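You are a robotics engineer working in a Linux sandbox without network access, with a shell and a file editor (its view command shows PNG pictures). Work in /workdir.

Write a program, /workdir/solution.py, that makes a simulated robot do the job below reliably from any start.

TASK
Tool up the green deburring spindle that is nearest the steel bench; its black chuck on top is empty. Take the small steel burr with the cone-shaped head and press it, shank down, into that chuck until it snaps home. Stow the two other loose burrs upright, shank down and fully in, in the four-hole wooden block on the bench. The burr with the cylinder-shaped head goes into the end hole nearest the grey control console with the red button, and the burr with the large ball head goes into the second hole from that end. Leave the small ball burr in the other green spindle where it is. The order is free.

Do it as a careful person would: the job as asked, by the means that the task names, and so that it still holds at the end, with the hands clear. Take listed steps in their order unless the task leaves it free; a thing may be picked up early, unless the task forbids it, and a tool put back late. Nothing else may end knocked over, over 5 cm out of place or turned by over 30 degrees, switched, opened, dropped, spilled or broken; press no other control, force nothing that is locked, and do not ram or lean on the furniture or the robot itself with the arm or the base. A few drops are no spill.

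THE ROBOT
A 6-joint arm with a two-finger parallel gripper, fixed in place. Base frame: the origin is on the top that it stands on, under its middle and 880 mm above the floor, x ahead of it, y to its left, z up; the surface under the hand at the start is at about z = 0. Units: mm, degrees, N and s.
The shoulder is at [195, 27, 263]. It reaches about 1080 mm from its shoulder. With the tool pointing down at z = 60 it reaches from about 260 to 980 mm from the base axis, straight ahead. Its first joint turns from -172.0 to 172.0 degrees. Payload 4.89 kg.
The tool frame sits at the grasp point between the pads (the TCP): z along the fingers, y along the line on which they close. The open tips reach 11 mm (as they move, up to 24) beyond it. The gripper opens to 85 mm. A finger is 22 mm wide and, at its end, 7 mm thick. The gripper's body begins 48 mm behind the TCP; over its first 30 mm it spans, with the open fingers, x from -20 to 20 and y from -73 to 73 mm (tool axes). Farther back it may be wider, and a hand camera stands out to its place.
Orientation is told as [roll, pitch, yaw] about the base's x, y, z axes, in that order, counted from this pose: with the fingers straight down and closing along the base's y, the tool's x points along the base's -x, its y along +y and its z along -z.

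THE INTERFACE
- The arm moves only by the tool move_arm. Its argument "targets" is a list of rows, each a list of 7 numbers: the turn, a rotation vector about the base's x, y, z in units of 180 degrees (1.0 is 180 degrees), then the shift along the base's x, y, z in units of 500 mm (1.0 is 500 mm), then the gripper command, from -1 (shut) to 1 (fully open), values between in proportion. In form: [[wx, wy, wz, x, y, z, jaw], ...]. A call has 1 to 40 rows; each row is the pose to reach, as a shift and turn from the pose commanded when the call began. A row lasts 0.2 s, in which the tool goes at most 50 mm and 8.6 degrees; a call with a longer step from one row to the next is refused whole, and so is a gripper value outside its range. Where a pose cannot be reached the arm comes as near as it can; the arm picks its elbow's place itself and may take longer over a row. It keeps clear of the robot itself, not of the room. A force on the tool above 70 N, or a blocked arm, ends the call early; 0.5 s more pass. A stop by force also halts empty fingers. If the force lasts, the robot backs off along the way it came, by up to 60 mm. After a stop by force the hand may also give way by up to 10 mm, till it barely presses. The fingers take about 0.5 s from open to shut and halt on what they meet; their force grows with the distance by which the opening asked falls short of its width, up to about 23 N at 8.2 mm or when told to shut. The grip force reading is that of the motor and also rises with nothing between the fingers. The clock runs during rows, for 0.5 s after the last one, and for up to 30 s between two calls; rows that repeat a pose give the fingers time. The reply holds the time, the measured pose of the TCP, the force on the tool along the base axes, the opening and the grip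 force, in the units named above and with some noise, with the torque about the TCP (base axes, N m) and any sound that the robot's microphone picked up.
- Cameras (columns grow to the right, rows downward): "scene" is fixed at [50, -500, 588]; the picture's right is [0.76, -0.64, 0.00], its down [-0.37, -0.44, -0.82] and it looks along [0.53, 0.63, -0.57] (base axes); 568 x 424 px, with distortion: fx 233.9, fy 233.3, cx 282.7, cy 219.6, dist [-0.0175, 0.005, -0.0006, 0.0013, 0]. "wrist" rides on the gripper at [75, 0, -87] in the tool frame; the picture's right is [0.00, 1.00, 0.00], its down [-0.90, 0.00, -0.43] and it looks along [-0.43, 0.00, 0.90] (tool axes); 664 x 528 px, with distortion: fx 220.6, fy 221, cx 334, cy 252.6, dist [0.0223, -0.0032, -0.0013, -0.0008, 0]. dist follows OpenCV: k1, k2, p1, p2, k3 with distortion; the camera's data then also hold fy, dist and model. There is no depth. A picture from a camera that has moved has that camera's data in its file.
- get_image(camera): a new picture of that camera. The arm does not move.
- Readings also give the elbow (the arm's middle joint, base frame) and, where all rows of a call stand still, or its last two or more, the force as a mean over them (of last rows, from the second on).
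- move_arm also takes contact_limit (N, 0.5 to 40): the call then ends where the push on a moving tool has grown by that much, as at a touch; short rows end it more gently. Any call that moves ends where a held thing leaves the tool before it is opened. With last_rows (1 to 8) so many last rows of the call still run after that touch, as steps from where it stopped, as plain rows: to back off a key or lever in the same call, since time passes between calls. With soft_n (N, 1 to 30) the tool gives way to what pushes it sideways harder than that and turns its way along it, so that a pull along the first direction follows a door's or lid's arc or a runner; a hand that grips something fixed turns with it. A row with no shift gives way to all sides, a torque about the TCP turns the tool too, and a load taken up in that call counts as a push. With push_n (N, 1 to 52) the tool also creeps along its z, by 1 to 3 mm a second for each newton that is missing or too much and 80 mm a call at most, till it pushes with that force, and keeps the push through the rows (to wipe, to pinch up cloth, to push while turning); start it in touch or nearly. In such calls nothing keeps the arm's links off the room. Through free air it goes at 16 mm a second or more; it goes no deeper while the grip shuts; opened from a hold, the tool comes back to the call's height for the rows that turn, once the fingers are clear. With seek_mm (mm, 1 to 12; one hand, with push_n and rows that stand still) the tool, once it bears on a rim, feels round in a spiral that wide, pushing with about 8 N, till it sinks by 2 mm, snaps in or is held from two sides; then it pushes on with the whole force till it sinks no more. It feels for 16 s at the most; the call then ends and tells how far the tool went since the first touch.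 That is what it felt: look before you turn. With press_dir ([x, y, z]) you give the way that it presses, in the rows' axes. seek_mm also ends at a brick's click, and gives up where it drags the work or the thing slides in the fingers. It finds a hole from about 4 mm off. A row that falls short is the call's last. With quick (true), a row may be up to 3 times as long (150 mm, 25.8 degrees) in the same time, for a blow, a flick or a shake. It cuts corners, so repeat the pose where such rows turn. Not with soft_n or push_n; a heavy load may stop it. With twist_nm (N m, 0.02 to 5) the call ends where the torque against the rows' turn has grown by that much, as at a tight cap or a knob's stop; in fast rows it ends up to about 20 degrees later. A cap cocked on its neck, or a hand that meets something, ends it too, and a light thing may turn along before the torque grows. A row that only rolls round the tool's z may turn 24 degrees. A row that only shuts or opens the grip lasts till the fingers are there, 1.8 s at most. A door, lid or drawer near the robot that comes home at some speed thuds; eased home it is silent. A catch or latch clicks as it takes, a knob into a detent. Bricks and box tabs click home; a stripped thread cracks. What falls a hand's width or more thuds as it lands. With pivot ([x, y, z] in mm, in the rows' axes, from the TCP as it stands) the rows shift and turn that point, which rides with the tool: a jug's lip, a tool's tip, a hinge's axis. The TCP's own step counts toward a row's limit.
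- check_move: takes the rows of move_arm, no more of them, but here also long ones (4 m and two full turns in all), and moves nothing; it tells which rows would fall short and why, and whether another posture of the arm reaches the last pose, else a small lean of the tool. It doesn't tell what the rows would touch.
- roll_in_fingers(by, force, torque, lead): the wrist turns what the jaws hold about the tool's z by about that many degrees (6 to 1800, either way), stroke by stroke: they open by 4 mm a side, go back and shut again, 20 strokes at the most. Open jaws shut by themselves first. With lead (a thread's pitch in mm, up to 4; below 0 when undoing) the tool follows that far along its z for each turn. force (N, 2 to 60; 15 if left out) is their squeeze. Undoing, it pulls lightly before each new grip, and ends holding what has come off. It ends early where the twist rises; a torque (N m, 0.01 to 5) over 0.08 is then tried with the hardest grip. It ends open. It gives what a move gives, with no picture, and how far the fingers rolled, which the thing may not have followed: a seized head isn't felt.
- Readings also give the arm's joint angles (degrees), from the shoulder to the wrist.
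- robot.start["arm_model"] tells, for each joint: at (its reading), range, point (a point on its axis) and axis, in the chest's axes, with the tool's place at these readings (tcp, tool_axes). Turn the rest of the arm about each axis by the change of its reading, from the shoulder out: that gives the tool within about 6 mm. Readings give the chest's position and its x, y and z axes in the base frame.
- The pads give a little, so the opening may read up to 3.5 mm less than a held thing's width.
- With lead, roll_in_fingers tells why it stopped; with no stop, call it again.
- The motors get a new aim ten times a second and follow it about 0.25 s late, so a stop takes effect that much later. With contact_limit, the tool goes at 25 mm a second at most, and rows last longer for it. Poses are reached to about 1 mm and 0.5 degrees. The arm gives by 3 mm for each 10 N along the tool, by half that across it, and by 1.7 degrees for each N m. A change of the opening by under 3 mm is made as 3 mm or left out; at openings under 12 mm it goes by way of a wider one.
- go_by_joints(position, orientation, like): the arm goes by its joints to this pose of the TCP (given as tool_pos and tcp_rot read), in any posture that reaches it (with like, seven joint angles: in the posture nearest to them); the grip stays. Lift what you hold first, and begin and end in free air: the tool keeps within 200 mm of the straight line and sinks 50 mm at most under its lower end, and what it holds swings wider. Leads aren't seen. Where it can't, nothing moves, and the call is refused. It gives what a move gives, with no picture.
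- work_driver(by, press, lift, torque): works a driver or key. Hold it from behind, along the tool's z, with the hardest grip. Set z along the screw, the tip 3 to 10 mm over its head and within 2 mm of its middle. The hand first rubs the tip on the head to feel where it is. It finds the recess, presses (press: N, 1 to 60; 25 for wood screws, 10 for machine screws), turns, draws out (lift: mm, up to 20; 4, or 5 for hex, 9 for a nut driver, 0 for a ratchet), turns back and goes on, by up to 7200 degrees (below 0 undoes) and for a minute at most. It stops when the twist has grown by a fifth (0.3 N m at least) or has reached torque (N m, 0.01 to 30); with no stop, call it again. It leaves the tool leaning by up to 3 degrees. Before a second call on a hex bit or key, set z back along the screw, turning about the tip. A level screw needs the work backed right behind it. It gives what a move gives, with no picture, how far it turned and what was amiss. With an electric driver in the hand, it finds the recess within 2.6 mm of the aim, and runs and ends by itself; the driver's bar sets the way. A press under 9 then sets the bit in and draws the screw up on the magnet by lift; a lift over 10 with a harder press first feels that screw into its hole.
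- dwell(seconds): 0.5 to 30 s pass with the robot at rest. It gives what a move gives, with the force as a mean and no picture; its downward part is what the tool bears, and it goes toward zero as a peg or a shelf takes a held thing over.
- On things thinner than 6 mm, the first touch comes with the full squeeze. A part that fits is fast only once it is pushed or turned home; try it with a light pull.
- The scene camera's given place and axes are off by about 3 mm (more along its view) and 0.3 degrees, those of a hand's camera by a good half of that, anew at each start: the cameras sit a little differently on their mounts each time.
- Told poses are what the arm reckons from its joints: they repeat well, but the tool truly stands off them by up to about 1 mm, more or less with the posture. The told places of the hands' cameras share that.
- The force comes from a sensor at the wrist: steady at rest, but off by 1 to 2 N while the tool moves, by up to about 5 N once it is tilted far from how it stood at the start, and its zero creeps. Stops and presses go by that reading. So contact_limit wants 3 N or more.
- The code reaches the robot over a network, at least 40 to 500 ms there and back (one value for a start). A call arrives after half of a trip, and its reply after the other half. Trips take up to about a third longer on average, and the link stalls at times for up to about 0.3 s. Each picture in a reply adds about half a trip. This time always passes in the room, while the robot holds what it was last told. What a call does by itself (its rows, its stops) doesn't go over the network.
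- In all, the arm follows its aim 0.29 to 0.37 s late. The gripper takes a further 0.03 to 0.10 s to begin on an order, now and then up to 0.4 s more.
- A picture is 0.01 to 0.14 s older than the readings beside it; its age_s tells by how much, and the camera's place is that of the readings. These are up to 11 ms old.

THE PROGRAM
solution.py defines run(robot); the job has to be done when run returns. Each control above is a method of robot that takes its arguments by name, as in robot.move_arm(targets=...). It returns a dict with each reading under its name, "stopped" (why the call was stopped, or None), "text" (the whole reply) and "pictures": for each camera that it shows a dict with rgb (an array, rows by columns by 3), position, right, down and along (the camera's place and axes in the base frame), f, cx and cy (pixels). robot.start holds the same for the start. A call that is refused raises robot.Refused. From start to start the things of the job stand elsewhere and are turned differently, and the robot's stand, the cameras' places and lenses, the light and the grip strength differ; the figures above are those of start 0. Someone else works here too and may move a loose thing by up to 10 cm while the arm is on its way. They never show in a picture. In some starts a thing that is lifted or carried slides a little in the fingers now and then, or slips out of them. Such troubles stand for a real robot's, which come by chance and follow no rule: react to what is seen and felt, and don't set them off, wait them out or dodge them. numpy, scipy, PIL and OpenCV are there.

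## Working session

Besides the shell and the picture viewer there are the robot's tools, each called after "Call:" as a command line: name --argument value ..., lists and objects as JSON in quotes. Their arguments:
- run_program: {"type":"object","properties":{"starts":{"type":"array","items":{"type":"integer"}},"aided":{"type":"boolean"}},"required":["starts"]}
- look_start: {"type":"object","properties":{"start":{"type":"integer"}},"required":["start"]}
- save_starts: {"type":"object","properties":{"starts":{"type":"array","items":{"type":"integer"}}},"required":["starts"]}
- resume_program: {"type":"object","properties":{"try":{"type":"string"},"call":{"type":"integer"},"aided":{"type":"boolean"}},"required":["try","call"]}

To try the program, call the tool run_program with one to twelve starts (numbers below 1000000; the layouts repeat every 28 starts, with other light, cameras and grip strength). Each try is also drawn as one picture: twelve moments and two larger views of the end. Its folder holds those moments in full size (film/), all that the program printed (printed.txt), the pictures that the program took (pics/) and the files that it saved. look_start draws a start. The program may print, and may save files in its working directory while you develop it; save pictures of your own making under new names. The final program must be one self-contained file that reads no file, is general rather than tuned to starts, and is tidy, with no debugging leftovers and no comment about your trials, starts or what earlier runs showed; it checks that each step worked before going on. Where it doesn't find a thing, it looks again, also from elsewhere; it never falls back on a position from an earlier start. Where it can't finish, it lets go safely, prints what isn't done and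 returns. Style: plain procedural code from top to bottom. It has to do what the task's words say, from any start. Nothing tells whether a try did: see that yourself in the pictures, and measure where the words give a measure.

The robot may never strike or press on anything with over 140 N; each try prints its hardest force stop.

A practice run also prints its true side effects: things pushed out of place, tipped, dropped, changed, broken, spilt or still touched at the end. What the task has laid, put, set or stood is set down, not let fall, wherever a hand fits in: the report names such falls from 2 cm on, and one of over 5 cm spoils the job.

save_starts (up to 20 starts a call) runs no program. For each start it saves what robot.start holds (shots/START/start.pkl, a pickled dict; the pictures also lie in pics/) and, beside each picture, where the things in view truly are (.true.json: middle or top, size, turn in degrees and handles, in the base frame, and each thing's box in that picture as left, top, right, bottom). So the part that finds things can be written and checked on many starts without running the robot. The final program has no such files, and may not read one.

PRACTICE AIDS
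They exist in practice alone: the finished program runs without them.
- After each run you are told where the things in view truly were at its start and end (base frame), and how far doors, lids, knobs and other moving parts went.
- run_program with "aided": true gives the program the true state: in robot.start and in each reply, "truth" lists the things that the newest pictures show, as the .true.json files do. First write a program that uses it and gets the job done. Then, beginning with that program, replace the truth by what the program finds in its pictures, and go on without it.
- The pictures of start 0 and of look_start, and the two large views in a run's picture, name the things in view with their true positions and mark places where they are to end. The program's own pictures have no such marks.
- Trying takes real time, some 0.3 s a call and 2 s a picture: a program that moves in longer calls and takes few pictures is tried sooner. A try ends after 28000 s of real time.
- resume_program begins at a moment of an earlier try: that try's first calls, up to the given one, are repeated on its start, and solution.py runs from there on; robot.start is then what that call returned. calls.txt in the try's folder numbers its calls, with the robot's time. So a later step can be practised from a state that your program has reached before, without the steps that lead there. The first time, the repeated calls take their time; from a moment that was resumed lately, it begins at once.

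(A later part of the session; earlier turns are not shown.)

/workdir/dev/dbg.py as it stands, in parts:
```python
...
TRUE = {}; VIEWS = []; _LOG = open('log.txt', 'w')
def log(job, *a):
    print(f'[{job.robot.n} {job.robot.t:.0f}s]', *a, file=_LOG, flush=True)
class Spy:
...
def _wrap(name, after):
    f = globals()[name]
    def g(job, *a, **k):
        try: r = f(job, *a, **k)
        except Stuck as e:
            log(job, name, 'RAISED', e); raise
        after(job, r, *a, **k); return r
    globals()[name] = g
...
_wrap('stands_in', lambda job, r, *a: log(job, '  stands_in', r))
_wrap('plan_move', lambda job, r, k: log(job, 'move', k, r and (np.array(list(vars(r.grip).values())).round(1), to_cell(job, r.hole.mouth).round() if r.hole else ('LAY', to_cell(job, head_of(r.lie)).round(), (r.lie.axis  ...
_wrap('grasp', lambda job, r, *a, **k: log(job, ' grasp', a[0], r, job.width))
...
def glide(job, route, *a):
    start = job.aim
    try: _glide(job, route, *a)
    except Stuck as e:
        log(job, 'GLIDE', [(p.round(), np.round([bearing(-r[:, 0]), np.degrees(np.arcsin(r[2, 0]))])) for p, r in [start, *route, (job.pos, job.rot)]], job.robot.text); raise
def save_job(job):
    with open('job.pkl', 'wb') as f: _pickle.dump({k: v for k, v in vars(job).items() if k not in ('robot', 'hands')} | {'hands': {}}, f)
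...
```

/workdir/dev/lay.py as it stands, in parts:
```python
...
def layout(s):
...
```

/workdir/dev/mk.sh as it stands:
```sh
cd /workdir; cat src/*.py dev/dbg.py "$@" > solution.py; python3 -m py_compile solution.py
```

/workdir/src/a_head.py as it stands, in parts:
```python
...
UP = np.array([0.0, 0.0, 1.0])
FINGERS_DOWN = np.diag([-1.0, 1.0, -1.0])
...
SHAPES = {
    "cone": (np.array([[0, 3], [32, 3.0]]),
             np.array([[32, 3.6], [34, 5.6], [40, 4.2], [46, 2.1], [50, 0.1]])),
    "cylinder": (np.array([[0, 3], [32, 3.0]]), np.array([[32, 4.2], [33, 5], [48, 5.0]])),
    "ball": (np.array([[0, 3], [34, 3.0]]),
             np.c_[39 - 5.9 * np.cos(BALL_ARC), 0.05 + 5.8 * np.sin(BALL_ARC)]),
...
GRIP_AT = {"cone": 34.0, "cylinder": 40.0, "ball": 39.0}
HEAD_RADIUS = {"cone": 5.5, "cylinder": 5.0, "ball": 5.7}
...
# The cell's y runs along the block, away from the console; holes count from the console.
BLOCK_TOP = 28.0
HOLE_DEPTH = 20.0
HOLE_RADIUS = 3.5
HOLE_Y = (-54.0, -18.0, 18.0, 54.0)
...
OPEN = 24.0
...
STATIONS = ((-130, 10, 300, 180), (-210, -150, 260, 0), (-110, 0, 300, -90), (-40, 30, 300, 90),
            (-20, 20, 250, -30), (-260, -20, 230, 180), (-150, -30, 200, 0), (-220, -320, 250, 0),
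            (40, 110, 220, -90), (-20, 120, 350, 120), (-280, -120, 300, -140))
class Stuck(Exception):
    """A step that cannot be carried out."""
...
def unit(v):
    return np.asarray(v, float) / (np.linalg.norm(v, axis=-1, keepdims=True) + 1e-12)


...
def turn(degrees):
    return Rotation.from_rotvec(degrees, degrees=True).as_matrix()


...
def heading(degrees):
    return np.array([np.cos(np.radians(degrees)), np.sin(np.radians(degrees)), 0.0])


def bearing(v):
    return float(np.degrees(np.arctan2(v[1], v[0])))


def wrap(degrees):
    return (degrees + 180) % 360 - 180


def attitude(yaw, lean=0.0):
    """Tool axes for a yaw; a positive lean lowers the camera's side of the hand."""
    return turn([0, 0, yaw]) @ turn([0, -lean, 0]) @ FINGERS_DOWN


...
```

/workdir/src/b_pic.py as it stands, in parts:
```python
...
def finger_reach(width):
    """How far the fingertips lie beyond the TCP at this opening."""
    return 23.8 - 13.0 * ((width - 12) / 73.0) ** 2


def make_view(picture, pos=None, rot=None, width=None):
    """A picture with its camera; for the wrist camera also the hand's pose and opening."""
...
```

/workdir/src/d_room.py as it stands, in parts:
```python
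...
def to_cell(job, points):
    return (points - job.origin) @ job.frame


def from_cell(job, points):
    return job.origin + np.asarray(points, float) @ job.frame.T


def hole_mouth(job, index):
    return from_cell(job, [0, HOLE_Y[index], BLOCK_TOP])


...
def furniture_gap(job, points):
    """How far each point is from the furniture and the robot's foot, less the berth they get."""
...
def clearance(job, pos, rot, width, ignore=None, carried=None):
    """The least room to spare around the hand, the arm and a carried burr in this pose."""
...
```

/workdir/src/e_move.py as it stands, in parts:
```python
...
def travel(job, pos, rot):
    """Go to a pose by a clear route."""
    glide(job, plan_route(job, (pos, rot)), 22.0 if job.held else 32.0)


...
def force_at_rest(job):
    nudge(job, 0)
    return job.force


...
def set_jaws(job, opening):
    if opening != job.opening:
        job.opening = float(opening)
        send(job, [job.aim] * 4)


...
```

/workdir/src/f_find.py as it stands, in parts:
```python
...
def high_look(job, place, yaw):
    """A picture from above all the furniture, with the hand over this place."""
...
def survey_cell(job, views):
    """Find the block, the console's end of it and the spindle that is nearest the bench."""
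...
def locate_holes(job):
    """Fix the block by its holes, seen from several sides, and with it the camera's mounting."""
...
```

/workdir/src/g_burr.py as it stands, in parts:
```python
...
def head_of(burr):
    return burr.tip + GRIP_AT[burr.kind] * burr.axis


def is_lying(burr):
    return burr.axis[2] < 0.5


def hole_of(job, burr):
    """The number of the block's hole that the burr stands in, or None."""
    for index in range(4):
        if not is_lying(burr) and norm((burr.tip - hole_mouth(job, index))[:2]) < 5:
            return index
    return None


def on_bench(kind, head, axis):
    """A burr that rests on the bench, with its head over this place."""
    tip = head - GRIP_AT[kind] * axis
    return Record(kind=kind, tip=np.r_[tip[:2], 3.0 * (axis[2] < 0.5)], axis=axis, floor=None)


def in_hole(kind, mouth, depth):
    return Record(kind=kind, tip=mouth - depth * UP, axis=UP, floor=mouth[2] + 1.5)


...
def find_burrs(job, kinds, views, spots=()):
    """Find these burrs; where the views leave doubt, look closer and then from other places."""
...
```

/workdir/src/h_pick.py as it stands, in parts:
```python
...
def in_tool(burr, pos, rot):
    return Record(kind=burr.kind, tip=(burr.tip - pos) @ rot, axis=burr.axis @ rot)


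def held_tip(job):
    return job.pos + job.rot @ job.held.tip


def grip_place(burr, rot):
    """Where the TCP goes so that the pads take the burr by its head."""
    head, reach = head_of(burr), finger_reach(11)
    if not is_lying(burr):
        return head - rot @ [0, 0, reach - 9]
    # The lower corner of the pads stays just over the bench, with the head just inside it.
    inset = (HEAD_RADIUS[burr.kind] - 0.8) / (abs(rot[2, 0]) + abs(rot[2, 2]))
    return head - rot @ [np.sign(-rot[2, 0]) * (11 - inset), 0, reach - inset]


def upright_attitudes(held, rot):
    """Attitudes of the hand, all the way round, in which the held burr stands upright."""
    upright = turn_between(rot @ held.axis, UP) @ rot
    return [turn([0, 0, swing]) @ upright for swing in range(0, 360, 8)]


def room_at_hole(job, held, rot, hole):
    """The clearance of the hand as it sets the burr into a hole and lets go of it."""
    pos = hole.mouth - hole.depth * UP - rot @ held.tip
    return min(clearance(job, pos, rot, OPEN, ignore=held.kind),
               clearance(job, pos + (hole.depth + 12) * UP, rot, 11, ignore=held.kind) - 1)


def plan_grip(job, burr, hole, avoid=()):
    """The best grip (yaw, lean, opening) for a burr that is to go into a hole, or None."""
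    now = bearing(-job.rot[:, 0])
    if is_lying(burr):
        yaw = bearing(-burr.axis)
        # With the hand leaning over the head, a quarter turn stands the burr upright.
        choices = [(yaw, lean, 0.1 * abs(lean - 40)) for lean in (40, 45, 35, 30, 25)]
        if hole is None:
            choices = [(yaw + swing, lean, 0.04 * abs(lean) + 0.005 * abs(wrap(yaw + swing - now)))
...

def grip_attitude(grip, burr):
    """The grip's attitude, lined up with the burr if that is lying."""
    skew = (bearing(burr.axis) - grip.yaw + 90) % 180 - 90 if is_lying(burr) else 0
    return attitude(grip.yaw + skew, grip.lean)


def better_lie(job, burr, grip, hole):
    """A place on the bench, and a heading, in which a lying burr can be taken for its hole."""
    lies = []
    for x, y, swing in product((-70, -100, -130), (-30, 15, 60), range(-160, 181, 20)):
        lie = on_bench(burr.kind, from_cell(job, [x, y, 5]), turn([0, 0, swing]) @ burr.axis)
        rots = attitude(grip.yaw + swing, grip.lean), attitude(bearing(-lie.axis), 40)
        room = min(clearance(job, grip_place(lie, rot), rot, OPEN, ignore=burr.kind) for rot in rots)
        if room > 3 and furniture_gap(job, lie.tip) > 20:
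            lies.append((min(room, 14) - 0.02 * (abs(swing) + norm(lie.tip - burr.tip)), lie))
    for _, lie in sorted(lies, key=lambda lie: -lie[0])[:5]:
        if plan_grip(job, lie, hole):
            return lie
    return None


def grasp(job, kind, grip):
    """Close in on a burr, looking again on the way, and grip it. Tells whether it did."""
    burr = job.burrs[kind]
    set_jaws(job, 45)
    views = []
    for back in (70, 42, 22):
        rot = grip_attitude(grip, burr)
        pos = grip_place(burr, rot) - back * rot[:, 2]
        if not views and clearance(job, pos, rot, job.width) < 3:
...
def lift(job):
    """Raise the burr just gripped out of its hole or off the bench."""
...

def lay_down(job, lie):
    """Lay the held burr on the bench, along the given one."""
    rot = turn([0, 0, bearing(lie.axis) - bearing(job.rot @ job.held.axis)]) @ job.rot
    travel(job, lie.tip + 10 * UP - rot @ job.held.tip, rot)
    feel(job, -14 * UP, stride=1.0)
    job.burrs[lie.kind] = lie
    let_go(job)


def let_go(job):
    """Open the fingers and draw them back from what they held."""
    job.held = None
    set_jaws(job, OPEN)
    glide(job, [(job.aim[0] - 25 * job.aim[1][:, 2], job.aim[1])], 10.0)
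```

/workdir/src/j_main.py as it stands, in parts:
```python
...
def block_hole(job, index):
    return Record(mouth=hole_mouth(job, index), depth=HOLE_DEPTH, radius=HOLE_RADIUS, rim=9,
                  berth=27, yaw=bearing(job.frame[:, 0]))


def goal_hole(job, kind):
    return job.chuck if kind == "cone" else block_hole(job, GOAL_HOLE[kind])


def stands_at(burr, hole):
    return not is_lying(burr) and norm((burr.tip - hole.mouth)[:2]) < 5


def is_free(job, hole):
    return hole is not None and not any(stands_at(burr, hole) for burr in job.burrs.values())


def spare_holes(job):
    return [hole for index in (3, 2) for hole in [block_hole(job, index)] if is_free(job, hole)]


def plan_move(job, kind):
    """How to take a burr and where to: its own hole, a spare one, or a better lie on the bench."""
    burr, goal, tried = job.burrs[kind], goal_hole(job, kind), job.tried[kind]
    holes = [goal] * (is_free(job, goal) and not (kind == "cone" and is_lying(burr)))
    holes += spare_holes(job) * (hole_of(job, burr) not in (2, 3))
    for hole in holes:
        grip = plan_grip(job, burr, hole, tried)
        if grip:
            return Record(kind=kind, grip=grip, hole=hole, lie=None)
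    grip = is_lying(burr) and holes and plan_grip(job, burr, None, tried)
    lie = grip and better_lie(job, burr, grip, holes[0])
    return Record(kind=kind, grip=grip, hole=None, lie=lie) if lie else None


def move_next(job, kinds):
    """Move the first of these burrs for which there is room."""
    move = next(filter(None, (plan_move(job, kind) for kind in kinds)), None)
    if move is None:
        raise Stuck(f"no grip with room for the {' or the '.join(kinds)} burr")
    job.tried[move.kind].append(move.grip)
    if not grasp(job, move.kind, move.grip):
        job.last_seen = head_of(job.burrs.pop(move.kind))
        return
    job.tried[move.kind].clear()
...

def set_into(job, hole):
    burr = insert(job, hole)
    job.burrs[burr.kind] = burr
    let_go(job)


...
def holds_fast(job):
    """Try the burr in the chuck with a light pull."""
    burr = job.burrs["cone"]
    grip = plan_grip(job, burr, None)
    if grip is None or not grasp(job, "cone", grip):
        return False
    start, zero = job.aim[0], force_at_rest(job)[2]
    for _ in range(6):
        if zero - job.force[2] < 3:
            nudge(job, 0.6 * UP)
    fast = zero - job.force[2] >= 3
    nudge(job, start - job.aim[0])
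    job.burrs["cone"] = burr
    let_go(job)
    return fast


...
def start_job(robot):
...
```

```bash
cd /workdir && cat > dev/kin.py <<'E'
__name__='x'
exec(open('/workdir/dev/lay.py').read())
import time, multiprocessing as mp
def send(job,poses,**o):
    job.pos,job.rot=job.aim=poses[-1]; job.width=job.opening if not job.held and job.opening else 10.; job.rows+=len(poses)
    return False
def look(job): return None
def feel(job,shift,*a,**k): return True
def sim(s):
    job=layout(s); job.rows=0; out=[]; t0=time.time()
    def tryit(tag,f,*a):
        try: return f(*a)
        except Stuck as e: out.append(f'!{tag}:{e}'); return 'fail'
    high_look(job,job.origin+40*unit(job.origin),bearing(job.origin))
    yaw=bearing(job.frame[:,0]); B=job.burrs; job.burrs={}
    for k,(place,swing) in enumerate((((-50,25,200),0),((60,15,170),180),((0,85,170),-90),((-15,10,170),0),((-80,10,170),0))):
        if not tryit(f'holes{k}',look_from,job,from_cell(job,place),yaw+swing): out.append(f'noholes{k}')
    for k,(*place,y) in enumerate(STATIONS):
        if not tryit(f'st{k}',look_from,job,from_cell(job,place),yaw+y): out.append(f'nost{k}')
    job.burrs=B
    for k,b in B.items():
        r=tryit('lookat'+k,look_at,job,head_of(b),3)
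        if len(r)<3: out.append(f'look{k}{len(r)}')
    for place in ((-60,30,170),(-30,-35,170),(-45,0,130),(-15,0,130)):
        if not tryit('chuck',look_from,job,job.chuck.mouth+turn([0,0,job.chuck.yaw])@place,job.chuck.yaw): out.append('nochuck')
    for step in range(7):
        todo=[k for k in job.burrs if not stands_at(job.burrs[k],goal_hole(job,k))]
        if not todo: break
        m=next(filter(None,(plan_move(job,k) for k in SHAPES if k in todo)),None)
        if m is None: out.append(f'!NOGRIP{todo}'); break
        g=m.grip; b=job.burrs[m.kind]; rot=grip_attitude(g,b); pos=grip_place(b,rot)
        out.append(f"{m.kind[:3]}({wrap(g.yaw-yaw):.0f},{g.lean},{g.opening:.0f},m{g.merit:.0f})->"+(f'lie{to_cell(job,head_of(m.lie))[:2].round()}{wrap(bearing(m.lie.axis)-yaw):.0f}' if m.lie else f'{to_cell(job,m.hole.mouth)[1]:.0f}'))
        set_jaws(job,45)
        back=70 if clearance(job,pos-70*rot[:,2],rot,45)>=3 else 42
        if back==42 and clearance(job,pos-42*rot[:,2],rot,45)<3: set_jaws(job,g.opening)
        if tryit('pre',travel,job,pos-back*rot[:,2],rot)=='fail': break
        send(job,[(pos,rot)]); job.held=in_tool(b,pos,rot); del job.burrs[m.kind]; set_jaws(job,0); lift(job)
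        if m.lie:
            if tryit('lay',lay_down,job,m.lie)=='fail': break
            continue
        ch=[(min(room_at_hole(job,job.held,r,m.hole),8)-.03*abs(wrap(bearing(r[:,1])-90-m.hole.yaw)),r) for r in upright_attitudes(job.held,job.rot) if room_at_hole(job,job.held,r,m.hole)>0]
        r=max(ch,key=lambda c:c[0])[1]; out.append(f'n{len(ch)}')
        if tryit('hover',travel,job,m.hole.mouth+14*UP-r@job.held.tip,r)=='fail': break
        send(job,[(m.hole.mouth-m.hole.depth*UP-r@job.held.tip,r)]); job.burrs[m.kind]=in_hole(m.kind,m.hole.mouth,m.hole.depth); let_go(job)
        r=tryit('insp',look_at,job,m.hole.mouth+15*UP)
        if len(r)<2: out.append('noinspect')
    tryit('withdraw',withdraw,job)
    return f'{s} '+' '.join(out)+f' {time.time()-t0:.0f}s'
import sys
for s in map(int,sys.argv[1:]): print(sim(s),flush=True)
E
nproc; time (seq 0 27 | xargs -P $(nproc) -n 2 env OMP_NUM_THREADS=1 python3 dev/kin.py | sort -n)
```

```text
2
0 nost5 nost10 con(-150,0,24,m3)->271 n44 bal(-110,-12,24,m8)->-18 n31 cyl(0,-15,24,m9)->lie[-70.  15.]0 cyl(-180,45,24,m2)->-54 n3 19s
1 con(-150,0,24,m3)->271 n44 cyl(-180,15,24,m9)->lie[-100.  -30.]-180 cyl(0,45,24,m9)->-54 n10 bal(-88,0,24,m10)->-18 n34 17s
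2 nost5 nost10 con(-150,0,24,m3)->271 n44 cyl(-180,15,24,m9)->lie[-70.  15.]0 cyl(-180,40,24,m8)->-54 n4 bal(-72,-12,24,m8)->-18 n31 16s
3 nost5 nost10 con(-150,0,24,m3)->271 n44 bal(-110,-12,24,m8)->-18 n31 !NOGRIP['cylinder'] 16s
4 nost5 nost10 con(-150,0,24,m3)->271 n44 cyl(-180,15,24,m9)->lie[-70.  15.]0 cyl(-180,40,24,m8)->-54 n4 bal(-72,-12,24,m8)->-18 n31 17s
5 nost5 nost10 con(-150,0,24,m3)->271 n44 cyl(-180,0,24,m10)->lie[-70.  15.]0 cyl(-180,40,24,m8)->-54 n3 bal(-72,0,24,m10)->-18 n34 16s
6 con(-100,-12,24,m-1)->271 n19 cyl(0,45,24,m9)->-54 n12 bal(-88,-12,24,m8)->-18 n31 20s
7 con(-100,-12,24,m-1)->271 n19 cyl(0,45,24,m9)->-54 n12 bal(-88,0,24,m10)->-18 n34 18s
8 con(-150,0,24,m3)->271 n44 cyl(-180,15,24,m9)->lie[-100.  -30.]-180 cyl(0,45,24,m9)->-54 n10 bal(-88,0,24,m10)->-18 n34 17s
9 nost5 nost10 con(-150,0,24,m3)->271 n44 bal(-110,-12,24,m8)->-18 n31 cyl(0,-15,24,m9)->lie[-70.  15.]0 cyl(-180,45,24,m2)->-54 n3 17s
10 con(-100,-12,24,m-1)->271 n19 cyl(0,30,24,m1)->-54 n5 bal(-76,-12,24,m8)->-18 n31 17s
11 nost5 nost10 con(-150,0,24,m3)->271 n44 bal(180,0,24,m10)->-18 n35 !NOGRIP['cylinder'] 14s
12 nost5 nost10 con(-150,0,24,m3)->271 n44 cyl(-180,0,24,m10)->lie[-70.  60.]-120 cyl(60,40,24,m8)->-54 n3 bal(-72,0,24,m10)->-18 n34 16s
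13 nost5 nost10 con(-150,0,24,m3)->271 n44 cyl(-180,15,24,m9)->lie[-70.  15.]0 cyl(-180,40,24,m8)->-54 n4 bal(-72,0,24,m10)->-18 n34 16s
14 nost5 nost10 con(-150,0,24,m3)->271 n44 cyl(-180,0,24,m10)->lie[-70.  60.]-120 cyl(60,40,24,m8)->-54 n4 bal(-72,0,24,m9)->-18 n34 15s
15 nost5 nost10 con(-150,0,24,m3)->271 n44 bal(160,-12,24,m8)->-18 n31 !NOGRIP['cylinder'] 14s
16 nost5 nost10 con(-150,0,24,m3)->271 n44 bal(-100,15,24,m6)->-18 n29 !NOGRIP['cylinder'] 18s
17 con(-150,0,24,m3)->271 n44 cyl(-180,15,24,m9)->lie[-100.  -30.]-180 cyl(0,45,24,m9)->-54 n10 bal(-88,0,24,m10)->-18 n34 17s
18 nost5 nost10 con(-150,0,24,m3)->271 n44 cyl(-180,0,24,m10)->lie[-70.  15.]0 cyl(-180,40,24,m8)->-54 n4 bal(-72,-12,24,m8)->-18 n31 17s
19 nost5 nost10 con(-150,0,24,m3)->271 n44 cyl(-180,15,24,m9)->lie[-70.  15.]0 cyl(-180,40,24,m8)->-54 n4 bal(-102,0,24,m7)->-18 n34 16s
20 nost5 nost10 con(-150,0,24,m3)->271 n44 cyl(-180,15,24,m9)->lie[-70.  15.]0 cyl(-180,40,24,m8)->-54 n4 bal(-72,-12,24,m8)->-18 n31 17s
21 nost5 nost10 con(-150,0,24,m3)->271 n44 bal(180,0,24,m1)->-18 n35 cyl(0,-15,24,m9)->lie[-70.  15.]0 cyl(-180,45,24,m2)->-54 n3 19s
22 con(-100,-12,24,m-1)->271 n19 cyl(0,45,24,m9)->-54 n12 bal(-88,0,24,m10)->-18 n34 19s
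23 nost3 nost5 nost9 nost10 con(-150,0,24,m3)->271 n44 cyl(-180,0,24,m10)->lie[-100.   15.]40 cyl(-140,35,24,m7)->-54 n3 !NOGRIP['ball'] 41s
24 con(-150,0,24,m3)->271 n44 cyl(0,45,24,m9)->-54 n11 bal(-88,0,24,m10)->-18 n34 18s
25 con(-100,-12,24,m-1)->271 n19 cyl(0,40,24,m8)->-54 n10 bal(-76,-12,24,m8)->-18 n31 18s
26 nost3 nost5 nost9 nost10 con(-150,0,24,m3)->271 n44 cyl(-180,0,24,m10)->lie[-100.   15.]40 cyl(-140,35,24,m6)->-54 n3 29s
27 nost5 nost10 con(-150,0,24,m3)->271 n44 cyl(-180,15,24,m9)->lie[-70.  15.]0 cyl(-180,40,24,m8)->-54 n4 !NOGRIP['ball'] 22s
real	4m42.494s
user	8m39.217s
sys	0m0.771s
```

```bash
cd /workdir && cat > /tmp/t.py <<'E'
__name__='x'
exec(open('/workdir/dev/lay.py').read())
for s in (0,3,11,23,1,6):
    job=layout(s); b=job.burrs.pop('cylinder'); job.burrs={}
    print('==',s)
    for h in (0,2,3):
        o=[]
        for lean in (30,40,50):
            rot=attitude(bearing(-b.axis),lean); held=in_tool(b,grip_place(b,rot),rot)
            R=[(round(wrap(bearing(r[:,1])-90-bearing(job.frame[:,0]))),room_at_hole(job,held,r,block_hole(job,h))) for r in upright_attitudes(held,rot)]
            o.append(f'L{lean}: n{sum(r>0 for _,r in R)} best {max(r for _,r in R):.0f} '+str([a for a,r in R if r>0][::3]))
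        print(h,' | '.join(o))
    for y in (200,160,120,80,40,0,-40):
        o=[]
        for x in (-190,-160,-130,-100,-70,-45,0,45,70):
            n=0
            for a in range(0,360,20):
                lie=on_bench('cylinder',from_cell(job,[x,y,5]),unit(heading(a)+.06*UP)); rot=attitude(a+180,40)
                n+=furniture_gap(job,lie.tip)>12 and clearance(job,grip_place(lie,rot),rot,24)>3
            o.append(n)
        print('   y',y,np.array(o))
E
python3 /tmp/t.py
```

```text
== 0
0 L30: n2 best 1 [24] | L40: n5 best 2 [24, 48] | L50: n10 best 5 [32, 56, 80, 152]
2 L30: n7 best 1 [0, 24, -8] | L40: n15 best 2 [0, 24, 48, -144, -24] | L50: n18 best 5 [0, 24, 48, 72, -144, -24]
3 L30: n8 best 1 [0, -144, -16] | L40: n13 best 2 [0, 24, -128, -32, -8] | L50: n19 best 5 [0, 24, 48, -152, -128, -32, -8]
   y 200 [0 0 0 0 0 1 1 1 0]
   y 160 [0 0 0 0 0 1 1 2 0]
   y 120 [0 0 0 0 0 1 0 2 0]
   y 80 [0 0 0 0 1 0 0 0 0]
   y 40 [0 0 0 3 4 0 0 0 1]
   y 0 [1 0 0 1 2 0 0 0 2]
   y -40 [2 1 0 0 1 0 0 0 1]
== 3
0 L30: n3 best 1 [24] | L40: n7 best 2 [24, 48, 72] | L50: n7 best 5 [32, 56, 80]
2 L30: n8 best 1 [0, 24, -136] | L40: n15 best 2 [0, 24, 48, -144, -24] | L50: n16 best 5 [0, 24, 48, -152, -32, -8]
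3 L30: n7 best 1 [0, 24, -8] | L40: n12 best 2 [0, 24, -120, -24] | L50: n18 best 5 [0, 24, 48, -144, -120, -24]
   y 200 [0 0 0 0 0 1 0 1 0]
   y 160 [0 0 0 0 0 1 1 1 0]
   y 120 [0 0 0 0 0 1 0 2 0]
   y 80 [0 0 0 0 0 0 0 0 0]
   y 40 [0 0 0 0 0 0 0 0 0]
   y 0 [0 0 0 1 2 0 0 0 1]
   y -40 [1 0 0 0 1 0 0 0 0]
== 11
0 L30: n2 best 1 [24] | L40: n3 best 2 [24] | L50: n7 best 5 [32, 56, 80]
2 L30: n6 best 1 [0, 24] | L40: n11 best 2 [0, 24, -136, -16] | L50: n14 best 5 [0, 24, 48, -136, -16]
3 L30: n7 best 1 [0, -128, -8] | L40: n10 best 2 [0, -128, -32, -8] | L50: n15 best 5 [0, 24, 48, -120, -24]
   y 200 [0 0 0 0 0 0 0 0 0]
   y 160 [0 0 0 0 0 0 1 0 0]
   y 120 [0 0 0 0 0 0 0 1 0]
   y 80 [0 0 0 0 0 0 0 0 0]
   y 40 [0 0 0 0 2 0 0 0 1]
   y 0 [1 0 0 1 2 0 0 0 2]
   y -40 [2 0 0 0 1 0 0 0 1]
== 23
0 L30: n2 best 0 [24] | L40: n3 best 2 [24] | L50: n11 best 5 [32, 56, 80, 112]
2 L30: n4 best 1 [0, -8] | L40: n7 best 2 [0, -32, -8] | L50: n17 best 5 [0, 24, 48, 72, -136, -16]
3 L30: n4 best 1 [-128, -8] | L40: n9 best 2 [0, -120, -24] | L50: n18 best 5 [0, 24, 48, -144, -120, -24]
   y 200 [0 0 0 0 0 0 1 0 0]
   y 160 [0 0 0 0 0 0 1 1 0]
   y 120 [0 0 0 0 0 0 0 1 0]
   y 80 [2 3 1 0 2 0 0 0 0]
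   y 40 [4 0 0 2 4 0 0 0 2]
   y 0 [2 0 0 1 2 0 0 0 3]
   y -40 [2 0 0 0 1 0 0 0 1]
== 1
0 L30: n5 best 1 [24, 80] | L40: n8 best 2 [24, 48, 72] | L50: n9 best 5 [32, 56, 80]
2 L30: n12 best 1 [0, 24, -168, -144] | L40: n19 best 2 [0, 24, 48, 72, -152, -32, -8] | L50: n19 best 5 [0, 24, 48, 72, -152, -32, -8]
3 L30: n12 best 1 [0, 24, -152, -128] | L40: n16 best 2 [0, 24, -152, -128, -32, -8] | L50: n20 best 5 [0, 24, 48, -160, -136, -40, -16]
   y 200 [0 0 0 0 2 1 0 1 0]
   y 160 [0 0 2 2 3 2 1 1 0]
   y 120 [0 3 2 3 5 2 0 1 0]
   y 80 [4 4 3 4 6 0 0 0 0]
   y 40 [3 3 3 5 6 0 0 0 0]
   y 0 [5 2 2 3 3 0 0 0 2]
   y -40 [3 3 2 2 0 0 0 0 3]
== 6
0 L30: n5 best 1 [24, 168] | L40: n10 best 2 [24, 48, 80, 168] | L50: n12 best 5 [32, 56, 80, 152]
2 L30: n12 best 1 [0, 24, -168, -144] | L40: n18 best 2 [0, 24, 48, -168, -144, -24] | L50: n20 best 5 [0, 24, 48, 72, -160, -136, -16]
3 L30: n11 best 1 [0, -168, -144, -16] | L40: n17 best 2 [0, 24, -160, -136, -40, -16] | L50: n22 best 5 [0, 24, 48, 72, -152, -128, -32, -8]
   y 200 [0 0 0 0 0 1 1 1 0]
   y 160 [1 1 1 1 4 4 2 2 0]
   y 120 [5 5 4 4 5 4 1 2 0]
   y 80 [7 7 3 6 6 0 0 0 0]
   y 40 [6 4 4 6 4 0 0 0 1]
   y 0 [5 4 3 5 3 0 0 0 2]
   y -40 [4 3 3 2 0 0 0 0 1]
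```

```bash
cd /workdir && cp -r src /tmp/src_before_pivot && python3 - <<'E'
p='src/h_pick.py'; s=open(p).read()
a=s.index('def grip_place'); b=s.index('def upright_attitudes')
s=s[:a]+'''def grip_place(burr, rot):
    """Where the TCP goes so that the pads take the burr by its head."""
    head, reach = head_of(burr), finger_reach(11)
    if not is_lying(burr):
        return head - rot @ [0, 0, reach - 9]
    # The lowest edge of the pads stays just over the bench, with the head just inside it.
    inset = (HEAD_RADIUS[burr.kind] - 0.8) / (abs(rot[2, 0]) + abs(rot[2, 2]))
    return head - rot @ [np.clip(-5 * rot[2, 0], -1, 1) * (11 - inset), 0, reach - inset]


'''+s[b:]
a=s.index('def plan_grip'); b=s.index('def grip_attitude')
s=s[:a]+'''def plan_grip(job, burr, avoid=()):
    """The best grip (yaw, lean, opening) for a burr, or None; grips to avoid count for less."""
    now = bearing(-job.rot[:, 0])
    if is_lying(burr):
        yaws, leans = bearing(burr.axis) + np.array([0, 180]), (0, -15, 15, -30, 30, -45, 40)
    else:
        yaws, leans = now + np.arange(-180, 180, 10), (0, -12, 12, -24, 24, -33, 33, -42, 40, -54)
    best = Record(merit=-np.inf)
    for lean, (opening, cost), yaw in product(leans, ((OPEN, 0), (17, 3)), yaws):
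        cost += 0.15 * abs(lean) + (lean > 0) + 0.008 * abs(wrap(yaw - now))
        cost += 4 * sum(abs(wrap(yaw - other.yaw)) < 30 and lean == other.lean for other in avoid)
        if 10 - cost <= best.merit:
            continue
        rot = attitude(yaw, lean)
        pos = grip_place(burr, rot)
        room = clearance(job, pos, rot, opening, ignore=burr.kind) + 3 * is_lying(burr)
        for back in (20, 45):
            if room > 0:
                room = min(room, clearance(job, pos - back * rot[:, 2], rot, opening, burr.kind))
        if room > 0 and min(room, 10) - cost > best.merit:
            best = Record(yaw=yaw, lean=lean, opening=opening, merit=min(room, 10) - cost)
    return best if np.isfinite(best.merit) else None


'''+s[b:]
a=s.index('def better_lie'); b=s.index('def grasp')
s=s[:a]+s[b:]
a=s.index('def lay_down'); b=s.index('def let_go')
s=s[:a]+'''def slant_of(held):
    """The angle from the fingers' direction to the held burr's shank, towards the camera."""
    return float(np.degrees(np.arctan2(-held.axis[0], -held.axis[2])))


def swivel_poses(job, side, y):
    """Poses that bring the slanting shank up to a side of the block and swing it upright there."""
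    held, slant = job.held, slant_of(job.held)
    inward = side * job.frame[:, 0]
    upright = attitude(bearing(-np.sign(slant) * inward))
    poses = []
    for share in np.linspace(0, 1, 25):
        rot = turn(max(abs(slant) - 45, 0) * (1 - share) * np.cross(UP, inward)) @ upright
        tilt = np.radians(min(abs(slant), 45) * max(1 - 1.3 * share, 0))
        tip = from_cell(job, [-side * (BLOCK_SIDE + 3 * np.cos(tilt)), y, 18 - 7 * share])
        head = tip + GRIP_AT[held.kind] * (np.cos(tilt) * UP - np.sin(tilt) * inward)
        poses.append((head - rot @ head_of(held), rot))
    return [(poses[0][0] - 10 * inward, poses[0][1]), *poses, (poses[-1][0] - 10 * inward, upright)]


def straighten(job):
    """Swivel the held burr into line with the fingers by pushing its shank against the block."""
    def room(poses):
        return min(clearance(job, *pose, job.width) for pose in poses[::4])
    ways = [swivel_poses(job, side, y) for side in (1, -1) for y in (0, 36, -36, 62)]
    poses = max(ways, key=lambda poses: min(room(poses), 10))
    if room(poses) < 0:
        raise Stuck(f"no room to stand the {job.held.kind} burr up")
    travel(job, *poses[0])
    if not send(job, poses[1:-1] + poses[-2:-1], contact_limit=15):
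        axis = np.array([0, 0, -1.0])
        job.held.tip, job.held.axis = head_of(job.held) - GRIP_AT[job.held.kind] * axis, axis
    glide(job, [(job.aim[0] + poses[-1][0] - poses[-2][0], job.aim[1])], 8.0)


'''+s[b:]
open(p,'w').write(s)
p='src/a_head.py'; s=open(p).read()
s=s.replace('BLOCK_TOP = 28.0\n','BLOCK_TOP = 28.0\nBLOCK_SIDE = 20.0\n')
open(p,'w').write(s)
p='src/j_main.py'; s=open(p).read()
a=s.index('def plan_move'); b=s.index('def set_into')
s=s[:a]+'''def plan_move(job, kind):
    """How to take a burr and where to: its own hole or, while that is taken, a spare one."""
    burr, goal = job.burrs[kind], goal_hole(job, kind)
    holes = [goal] * is_free(job, goal) + spare_holes(job) * (hole_of(job, burr) in (0, 1))
    grip = holes and plan_grip(job, burr, job.tried[kind])
    return Record(kind=kind, grip=grip, hole=holes[0]) if grip else None


def move_next(job, kinds):
    """Move the first of these burrs for which there is room."""
    move = next(filter(None, (plan_move(job, kind) for kind in kinds)), None)
    if move is None:
        raise Stuck(f"no grip with room for the {' or the '.join(kinds)} burr")
    job.tried[move.kind].append(move.grip)
    if not grasp(job, move.kind, move.grip):
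        job.last_seen = head_of(job.burrs.pop(move.kind))
        return
    job.tried[move.kind].clear()
    lift(job)
    set_into(job, move.hole)


'''+s[b:]
s=s.replace('''def set_into(job, hole):
    burr''','''def set_into(job, hole):
    if abs(slant_of(job.held)) > 30:
        straighten(job)
    burr''')
s=s.replace("plan_grip(job, burr, None)","plan_grip(job, burr)")
open(p,'w').write(s)
p='dev/dbg.py'; s=open(p).read()
s=s.replace("""to_cell(job, r.hole.mouth).round() if r.hole else ('LAY', to_cell(job, head_of(r.lie)).round(), (r.lie.axis @ job.frame).round(1)))))""","""to_cell(job, r.hole.mouth).round())))
_wrap('straighten', lambda job, r: log(job, ' straighten', job.held.axis, to_cell(job, held_tip(job)).round(), job.width))""")
open(p,'w').write(s)
E
cat > dev/m9.py <<'E'
def run(robot):
    robot = Spy(robot)
    job = start_job(robot)
    pictures = job.robot.start["pictures"]
    survey_cell(job, [make_view(pictures["scene"]), make_view(pictures["wrist"], job.pos, job.rot, job.width)])
    views = locate_holes(job); job.last_seen = job.origin
    find_burrs(job, list(SHAPES), views); save_job(job)
    g = plan_grip(job, job.burrs['cylinder']); print(vars(g))
    print(grasp(job, 'cylinder', g), robot.n); lift(job)
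    print(job.held, slant_of(job.held))
    with open('job2.pkl', 'wb') as f: _pickle.dump({k: v for k, v in vars(job).items() if k not in ('robot', 'hands')} | {'hands': {}}, f)
    print('resume at', robot.n)
    ways = [swivel_poses(job, side, y) for side in (1, -1) for y in (0, 36, -36, 62)]
    room = lambda poses: min(clearance(job, *pose, job.width) for pose in poses[::4])
    print([round(room(p)) for p in ways])
    poses = max(ways, key=lambda poses: min(room(poses), 10))
    travel(job, *poses[0]); z = force_at_rest(job)
    for k in range(1, 26, 3):
        send(job, poses[k:k + 3][:26 - k] + [poses[min(k + 2, 25)]] * 2, contact_limit=15); v = look(job); t = TRUE['cylinder burr']
        print(k, ((job.force - z) @ job.frame).round(1), job.width, to_cell(job, np.array(t['centre'])).round(1), t['tilt'])
    axis = np.array([0, 0, -1.0])
    job.held.tip, job.held.axis = head_of(job.held) - GRIP_AT[job.held.kind] * axis, axis
    print(job.held)
    glide(job, [poses[-1]], 8.)
    set_into(job, block_hole(job, 0))
E
dev/mk.sh dev/m9.py
```

```text
(no output)
```

Call:
run_program --starts '[4]' --aided true

```text
start 4: the program crashed; ended at 111 s after 54 calls; force stops 0; side effects: burr drum is still touched; picture: runs/032_start4/film.png
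truly, at the start (base frame, mm): near spindle chuck middle [428.0, -45.0, 273.0], turned to 0.0 degrees (shut 0.0, open 360.0); cylinder burr middle [189.0, -300.0, 4.0], turned -90.0 degrees; fourth burr hole top [270.0, -369.0, 8.0], turned -90.0 degrees; large ball burr middle [99.0, -329.0, 23.0], turned 4.0 degrees; third burr hole top [270.0, -333.0, 8.0], turned -90.0 degrees; small ball burr middle [780.0, -35.0, 284.0], turned -90.0 degrees; far spindle chuck middle [780.0, -35.0, 267.0], turned to 0.0 degrees (shut 0.0, open 360.0); near spindle nose middle [428.0, -45.0, 204.0], turned to 0.0 degrees (shut -4.0, open 4.0); far spindle nose middle [780.0, -35.0, 201.0], turned to 0.0 degrees (shut -4.0, open 4.0)
truly, at the end (base frame, mm): near spindle chuck middle [428.0, -45.0, 273.0], turned to 0.0 degrees (shut 0.0, open 360.0); cylinder burr middle [237.0, -315.0, 36.0], turned -72.0 degrees; fourth burr hole top [270.0, -369.0, 8.0], turned -90.0 degrees; large ball burr middle [99.0, -329.0, 23.0], turned 4.0 degrees; third burr hole top [270.0, -333.0, 8.0], turned -90.0 degrees; cone burr middle [270.0, -261.0, 33.0], turned -90.0 degrees; near spindle switch middle [219.0, -465.0, 110.0], turned to 0.0 degrees (shut 0.0, open 80.0); far spindle switch middle [219.0, -540.0, 110.0], turned to 0.0 degrees (shut 0.0, open 80.0); near brush switch middle [219.0, -615.0, 110.0], turned to 0.0 degrees (shut 0.0, open 80.0); near spindle nose middle [428.0, -45.0, 204.0], turned to 0.0 degrees (shut -4.0, open 4.0); green parts tray middle [40.0, -625.0, 20.0], turned -91.0 degrees; far brush switch middle [219.0, -690.0, 110.0], turned to 0.0 degrees (shut 0.0, open 80.0); far spindle air hose middle [573.0, -104.0, -93.0]; float air hose middle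 [575.0, -101.0, -102.0]; finished casting middle [90.0, -720.0, 27.0], turned -92.0 degrees
truly, parts that move: near spindle chuck turns from 0 (shut) to 360 (open) degrees: 0 at the start, 0 to 0 on the way, 0 at the end; far spindle chuck turns from 0 (shut) to 360 (open) degrees: 0 at the start, 0 to 0 on the way, 0 at the end; near spindle nose turns from -4 (shut) to 4 (open) degrees: 0 at the start, 0 to 0 on the way, 0 at the end; far spindle nose turns from -4 (shut) to 4 (open) degrees: 0 at the start, 0 to 0 on the way, 0 at the end; near spindle switch turns from 0 (shut) to 80 (open) degrees: 0 at the start, 0 to 0 on the way, 0 at the end; far spindle switch turns from 0 (shut) to 80 (open) degrees: 0 at the start, 0 to 0 on the way, 0 at the end; near brush switch turns from 0 (shut) to 80 (open) degrees: 0 at the start, 0 to 0 on the way, 0 at the end; console emergency stop button slides from 0 (shut) to 6 (open) mm: 0 at the start, 0 to 0 on the way, 0 at the end
{'yaw': np.float64(179.628640650102), 'lean': 15, 'opening': 24.0, 'merit': np.float64(6.591029125200816)}
True 32
namespace(kind='cylinder', tip=array([46.65,  0.  , 13.11]), axis=array([-0.98,  0.  ,  0.21])) 102.01597145156232
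resume at 33
[13, 10, -3, 2, -6, -3, -3, -30]
1 [-5.2 -0.4  0.4] 9.9 [-37.6   0.4  36. ] 41
4 [-6.9 -0.2  1.6] 9.9 [-35.6   0.4  37. ] 35
7 [-3.1 -0.6 -0.1] 9.7 [-32.5  -0.6  38. ] 25
10 [-3.4  0.3 -0.5] 9.7 [-29.5  -0.6  38. ] 18
13 [-3.1 -0.2 -0.4] 9.7 [-27.5  -0.6  38. ] 11
16 [-2.6 -0.8 -0.2] 9.7 [-23.5  -0.5  38. ] 3
19 [-2.9 -1.2 -1.1] 9.7 [-22.5  -0.5  37. ] 0
22 [-2.5 -0.4 -0.6] 9.7 [-22.5  -0.5  36. ] 1
25 [-2.2  0.3 -1.3] 9.7 [-22.5  -0.5  36. ] 1
namespace(kind='cylinder', tip=array([ 7.53,  0.  , 61.43]), axis=array([ 0.,  0., -1.]))
Traceback (most recent call last):
  File "solution.py", line 1734, in run
    set_into(job, block_hole(job, 0))
    ~~~~~~~~^^^^^^^^^^^^^^^^^^^^^^^^^
  File "solution.py", line 1490, in set_into
    burr = insert(job, hole)
  File "solution.py", line 1672, in g
    try: r = f(job, *a, **k)
             ~^^^^^^^^^^^^^^
  File "solution.py", line 1421, in insert
    raise Stuck(f"the {job.held.kind} burr did not go into its hole")
<run_path>.Stuck: the cylinder burr did not go into its hole
```

```bash
cd /workdir && cat runs/032_start4/log.txt | cut -c1-200
```

```text
[13 37s]   sight ['con [-0. 54. 42.] 0.80 0.46 1.7', 'cyl [-97.  16.   5.] 0.68 0.02 1.4', 'cyl [104.  45.   6.] 0.44 0.07 0.9']
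[20 63s]   sight ['cyl [-96.  15.   5.] 0.86 0.15 1.1', 'bal [-171.  -14.   39.] 0.81 0.26 1.4', 'con [-0. 54. 42.] 0.76 0.26 1.8']
[32 83s]  grasp cylinder True 9.9
[54 110s] insert RAISED the cylinder burr did not go into its hole
```

```bash
cd /workdir && cat > /tmp/t.py <<'E'
__name__='x'
exec(open('/workdir/dev/lay.py').read())
for s in (0,3,11,23,1,6,24):
    job=layout(s); job.burrs={}
    for h in (0,1,'c'):
        if h==0: job.burrs={'ball':in_hole('ball',hole_mouth(job,1),20)}
        else: job.burrs={'cylinder':in_hole('cylinder',hole_mouth(job,0),20)}
        hole=job.chuck if h=='c' else block_hole(job,h)
        o=[]
        for sl in (-36,-24,-16,-8,0,8,16,24,36):
            ax=-np.array([np.sin(np.radians(sl)),0,np.cos(np.radians(sl))])
            held=Record(kind='cone',tip=np.array([0,0,19.5])-40*ax,axis=ax)
            R=[(round(wrap(bearing(r[:,1])-90-bearing(job.frame[:,0]))),room_at_hole(job,held,r,hole)) for r in upright_attitudes(held,FINGERS_DOWN)]
            b=max(R,key=lambda r:r[1])
            o.append(f'{sl}: n{sum(r>2 for _,r in R)} {b[1]:.0f}@{b[0]}')
        if h==0 or s in(0,6): print(s,h,' | '.join(o))
E
python3 /tmp/t.py
```

```text
0 0 -36: n6 8@72 | -24: n0 0@144 | -16: n0 -7@152 | -8: n0 -11@40 | 0: n0 -12@-40 | 8: n0 -1@-88 | 16: n12 11@-96 | 24: n13 10@-120 | 36: n8 8@-112
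0 1 -36: n15 8@48 | -24: n21 10@80 | -16: n22 11@56 | -8: n18 8@48 | 0: n26 14@-112 | 8: n24 13@-120 | 16: n22 11@-120 | 24: n22 10@-128 | 36: n13 8@-136
0 c -36: n31 12@-136 | -24: n34 14@136 | -16: n43 15@-136 | -8: n44 17@-136 | 0: n44 17@0 | 8: n44 17@-136 | 16: n40 15@-136 | 24: n33 14@48 | 36: n29 12@48
3 0 -36: n5 8@72 | -24: n0 -0@152 | -16: n0 -7@152 | -8: n0 -11@40 | 0: n0 -12@-40 | 8: n0 -1@-88 | 16: n12 11@-96 | 24: n8 10@-120 | 36: n6 8@-112
11 0 -36: n5 8@72 | -24: n0 0@144 | -16: n0 -7@152 | -8: n0 -11@40 | 0: n0 -12@-40 | 8: n0 -1@-88 | 16: n12 11@-96 | 24: n13 10@-120 | 36: n6 8@-112
23 0 -36: n8 8@80 | -24: n0 0@144 | -16: n0 -7@152 | -8: n0 -11@40 | 0: n0 -12@-40 | 8: n0 -1@-88 | 16: n12 11@-96 | 24: n13 10@-88 | 36: n11 8@-104
1 0 -36: n6 8@67 | -24: n0 1@147 | -16: n0 -7@35 | -8: n0 -9@43 | 0: n0 -13@-45 | 8: n0 -1@-93 | 16: n12 11@-101 | 24: n13 10@-69 | 36: n6 8@-109
6 0 -36: n7 8@78 | -24: n0 0@150 | -16: n0 -6@150 | -8: n0 -10@46 | 0: n0 -11@-42 | 8: n0 -0@-90 | 16: n12 11@-90 | 24: n13 10@-74 | 36: n8 8@-114
6 1 -36: n16 8@54 | -24: n19 10@54 | -16: n18 11@62 | -8: n19 8@46 | 0: n24 14@-82 | 8: n23 13@-74 | 16: n21 11@-90 | 24: n19 10@-74 | 36: n16 8@-114
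6 c -36: n18 12@-42 | -24: n19 14@-42 | -16: n19 15@46 | -8: n17 17@-42 | 0: n0 -2@-90 | 8: n15 17@126 | 16: n18 15@-138 | 24: n17 14@126 | 36: n14 11@86
24 0 -36: n6 8@67 | -24: n0 1@147 | -16: n0 -7@35 | -8: n0 -9@43 | 0: n0 -13@-45 | 8: n0 -1@-93 | 16: n12 11@-101 | 24: n13 10@-69 | 36: n7 8@-109
```

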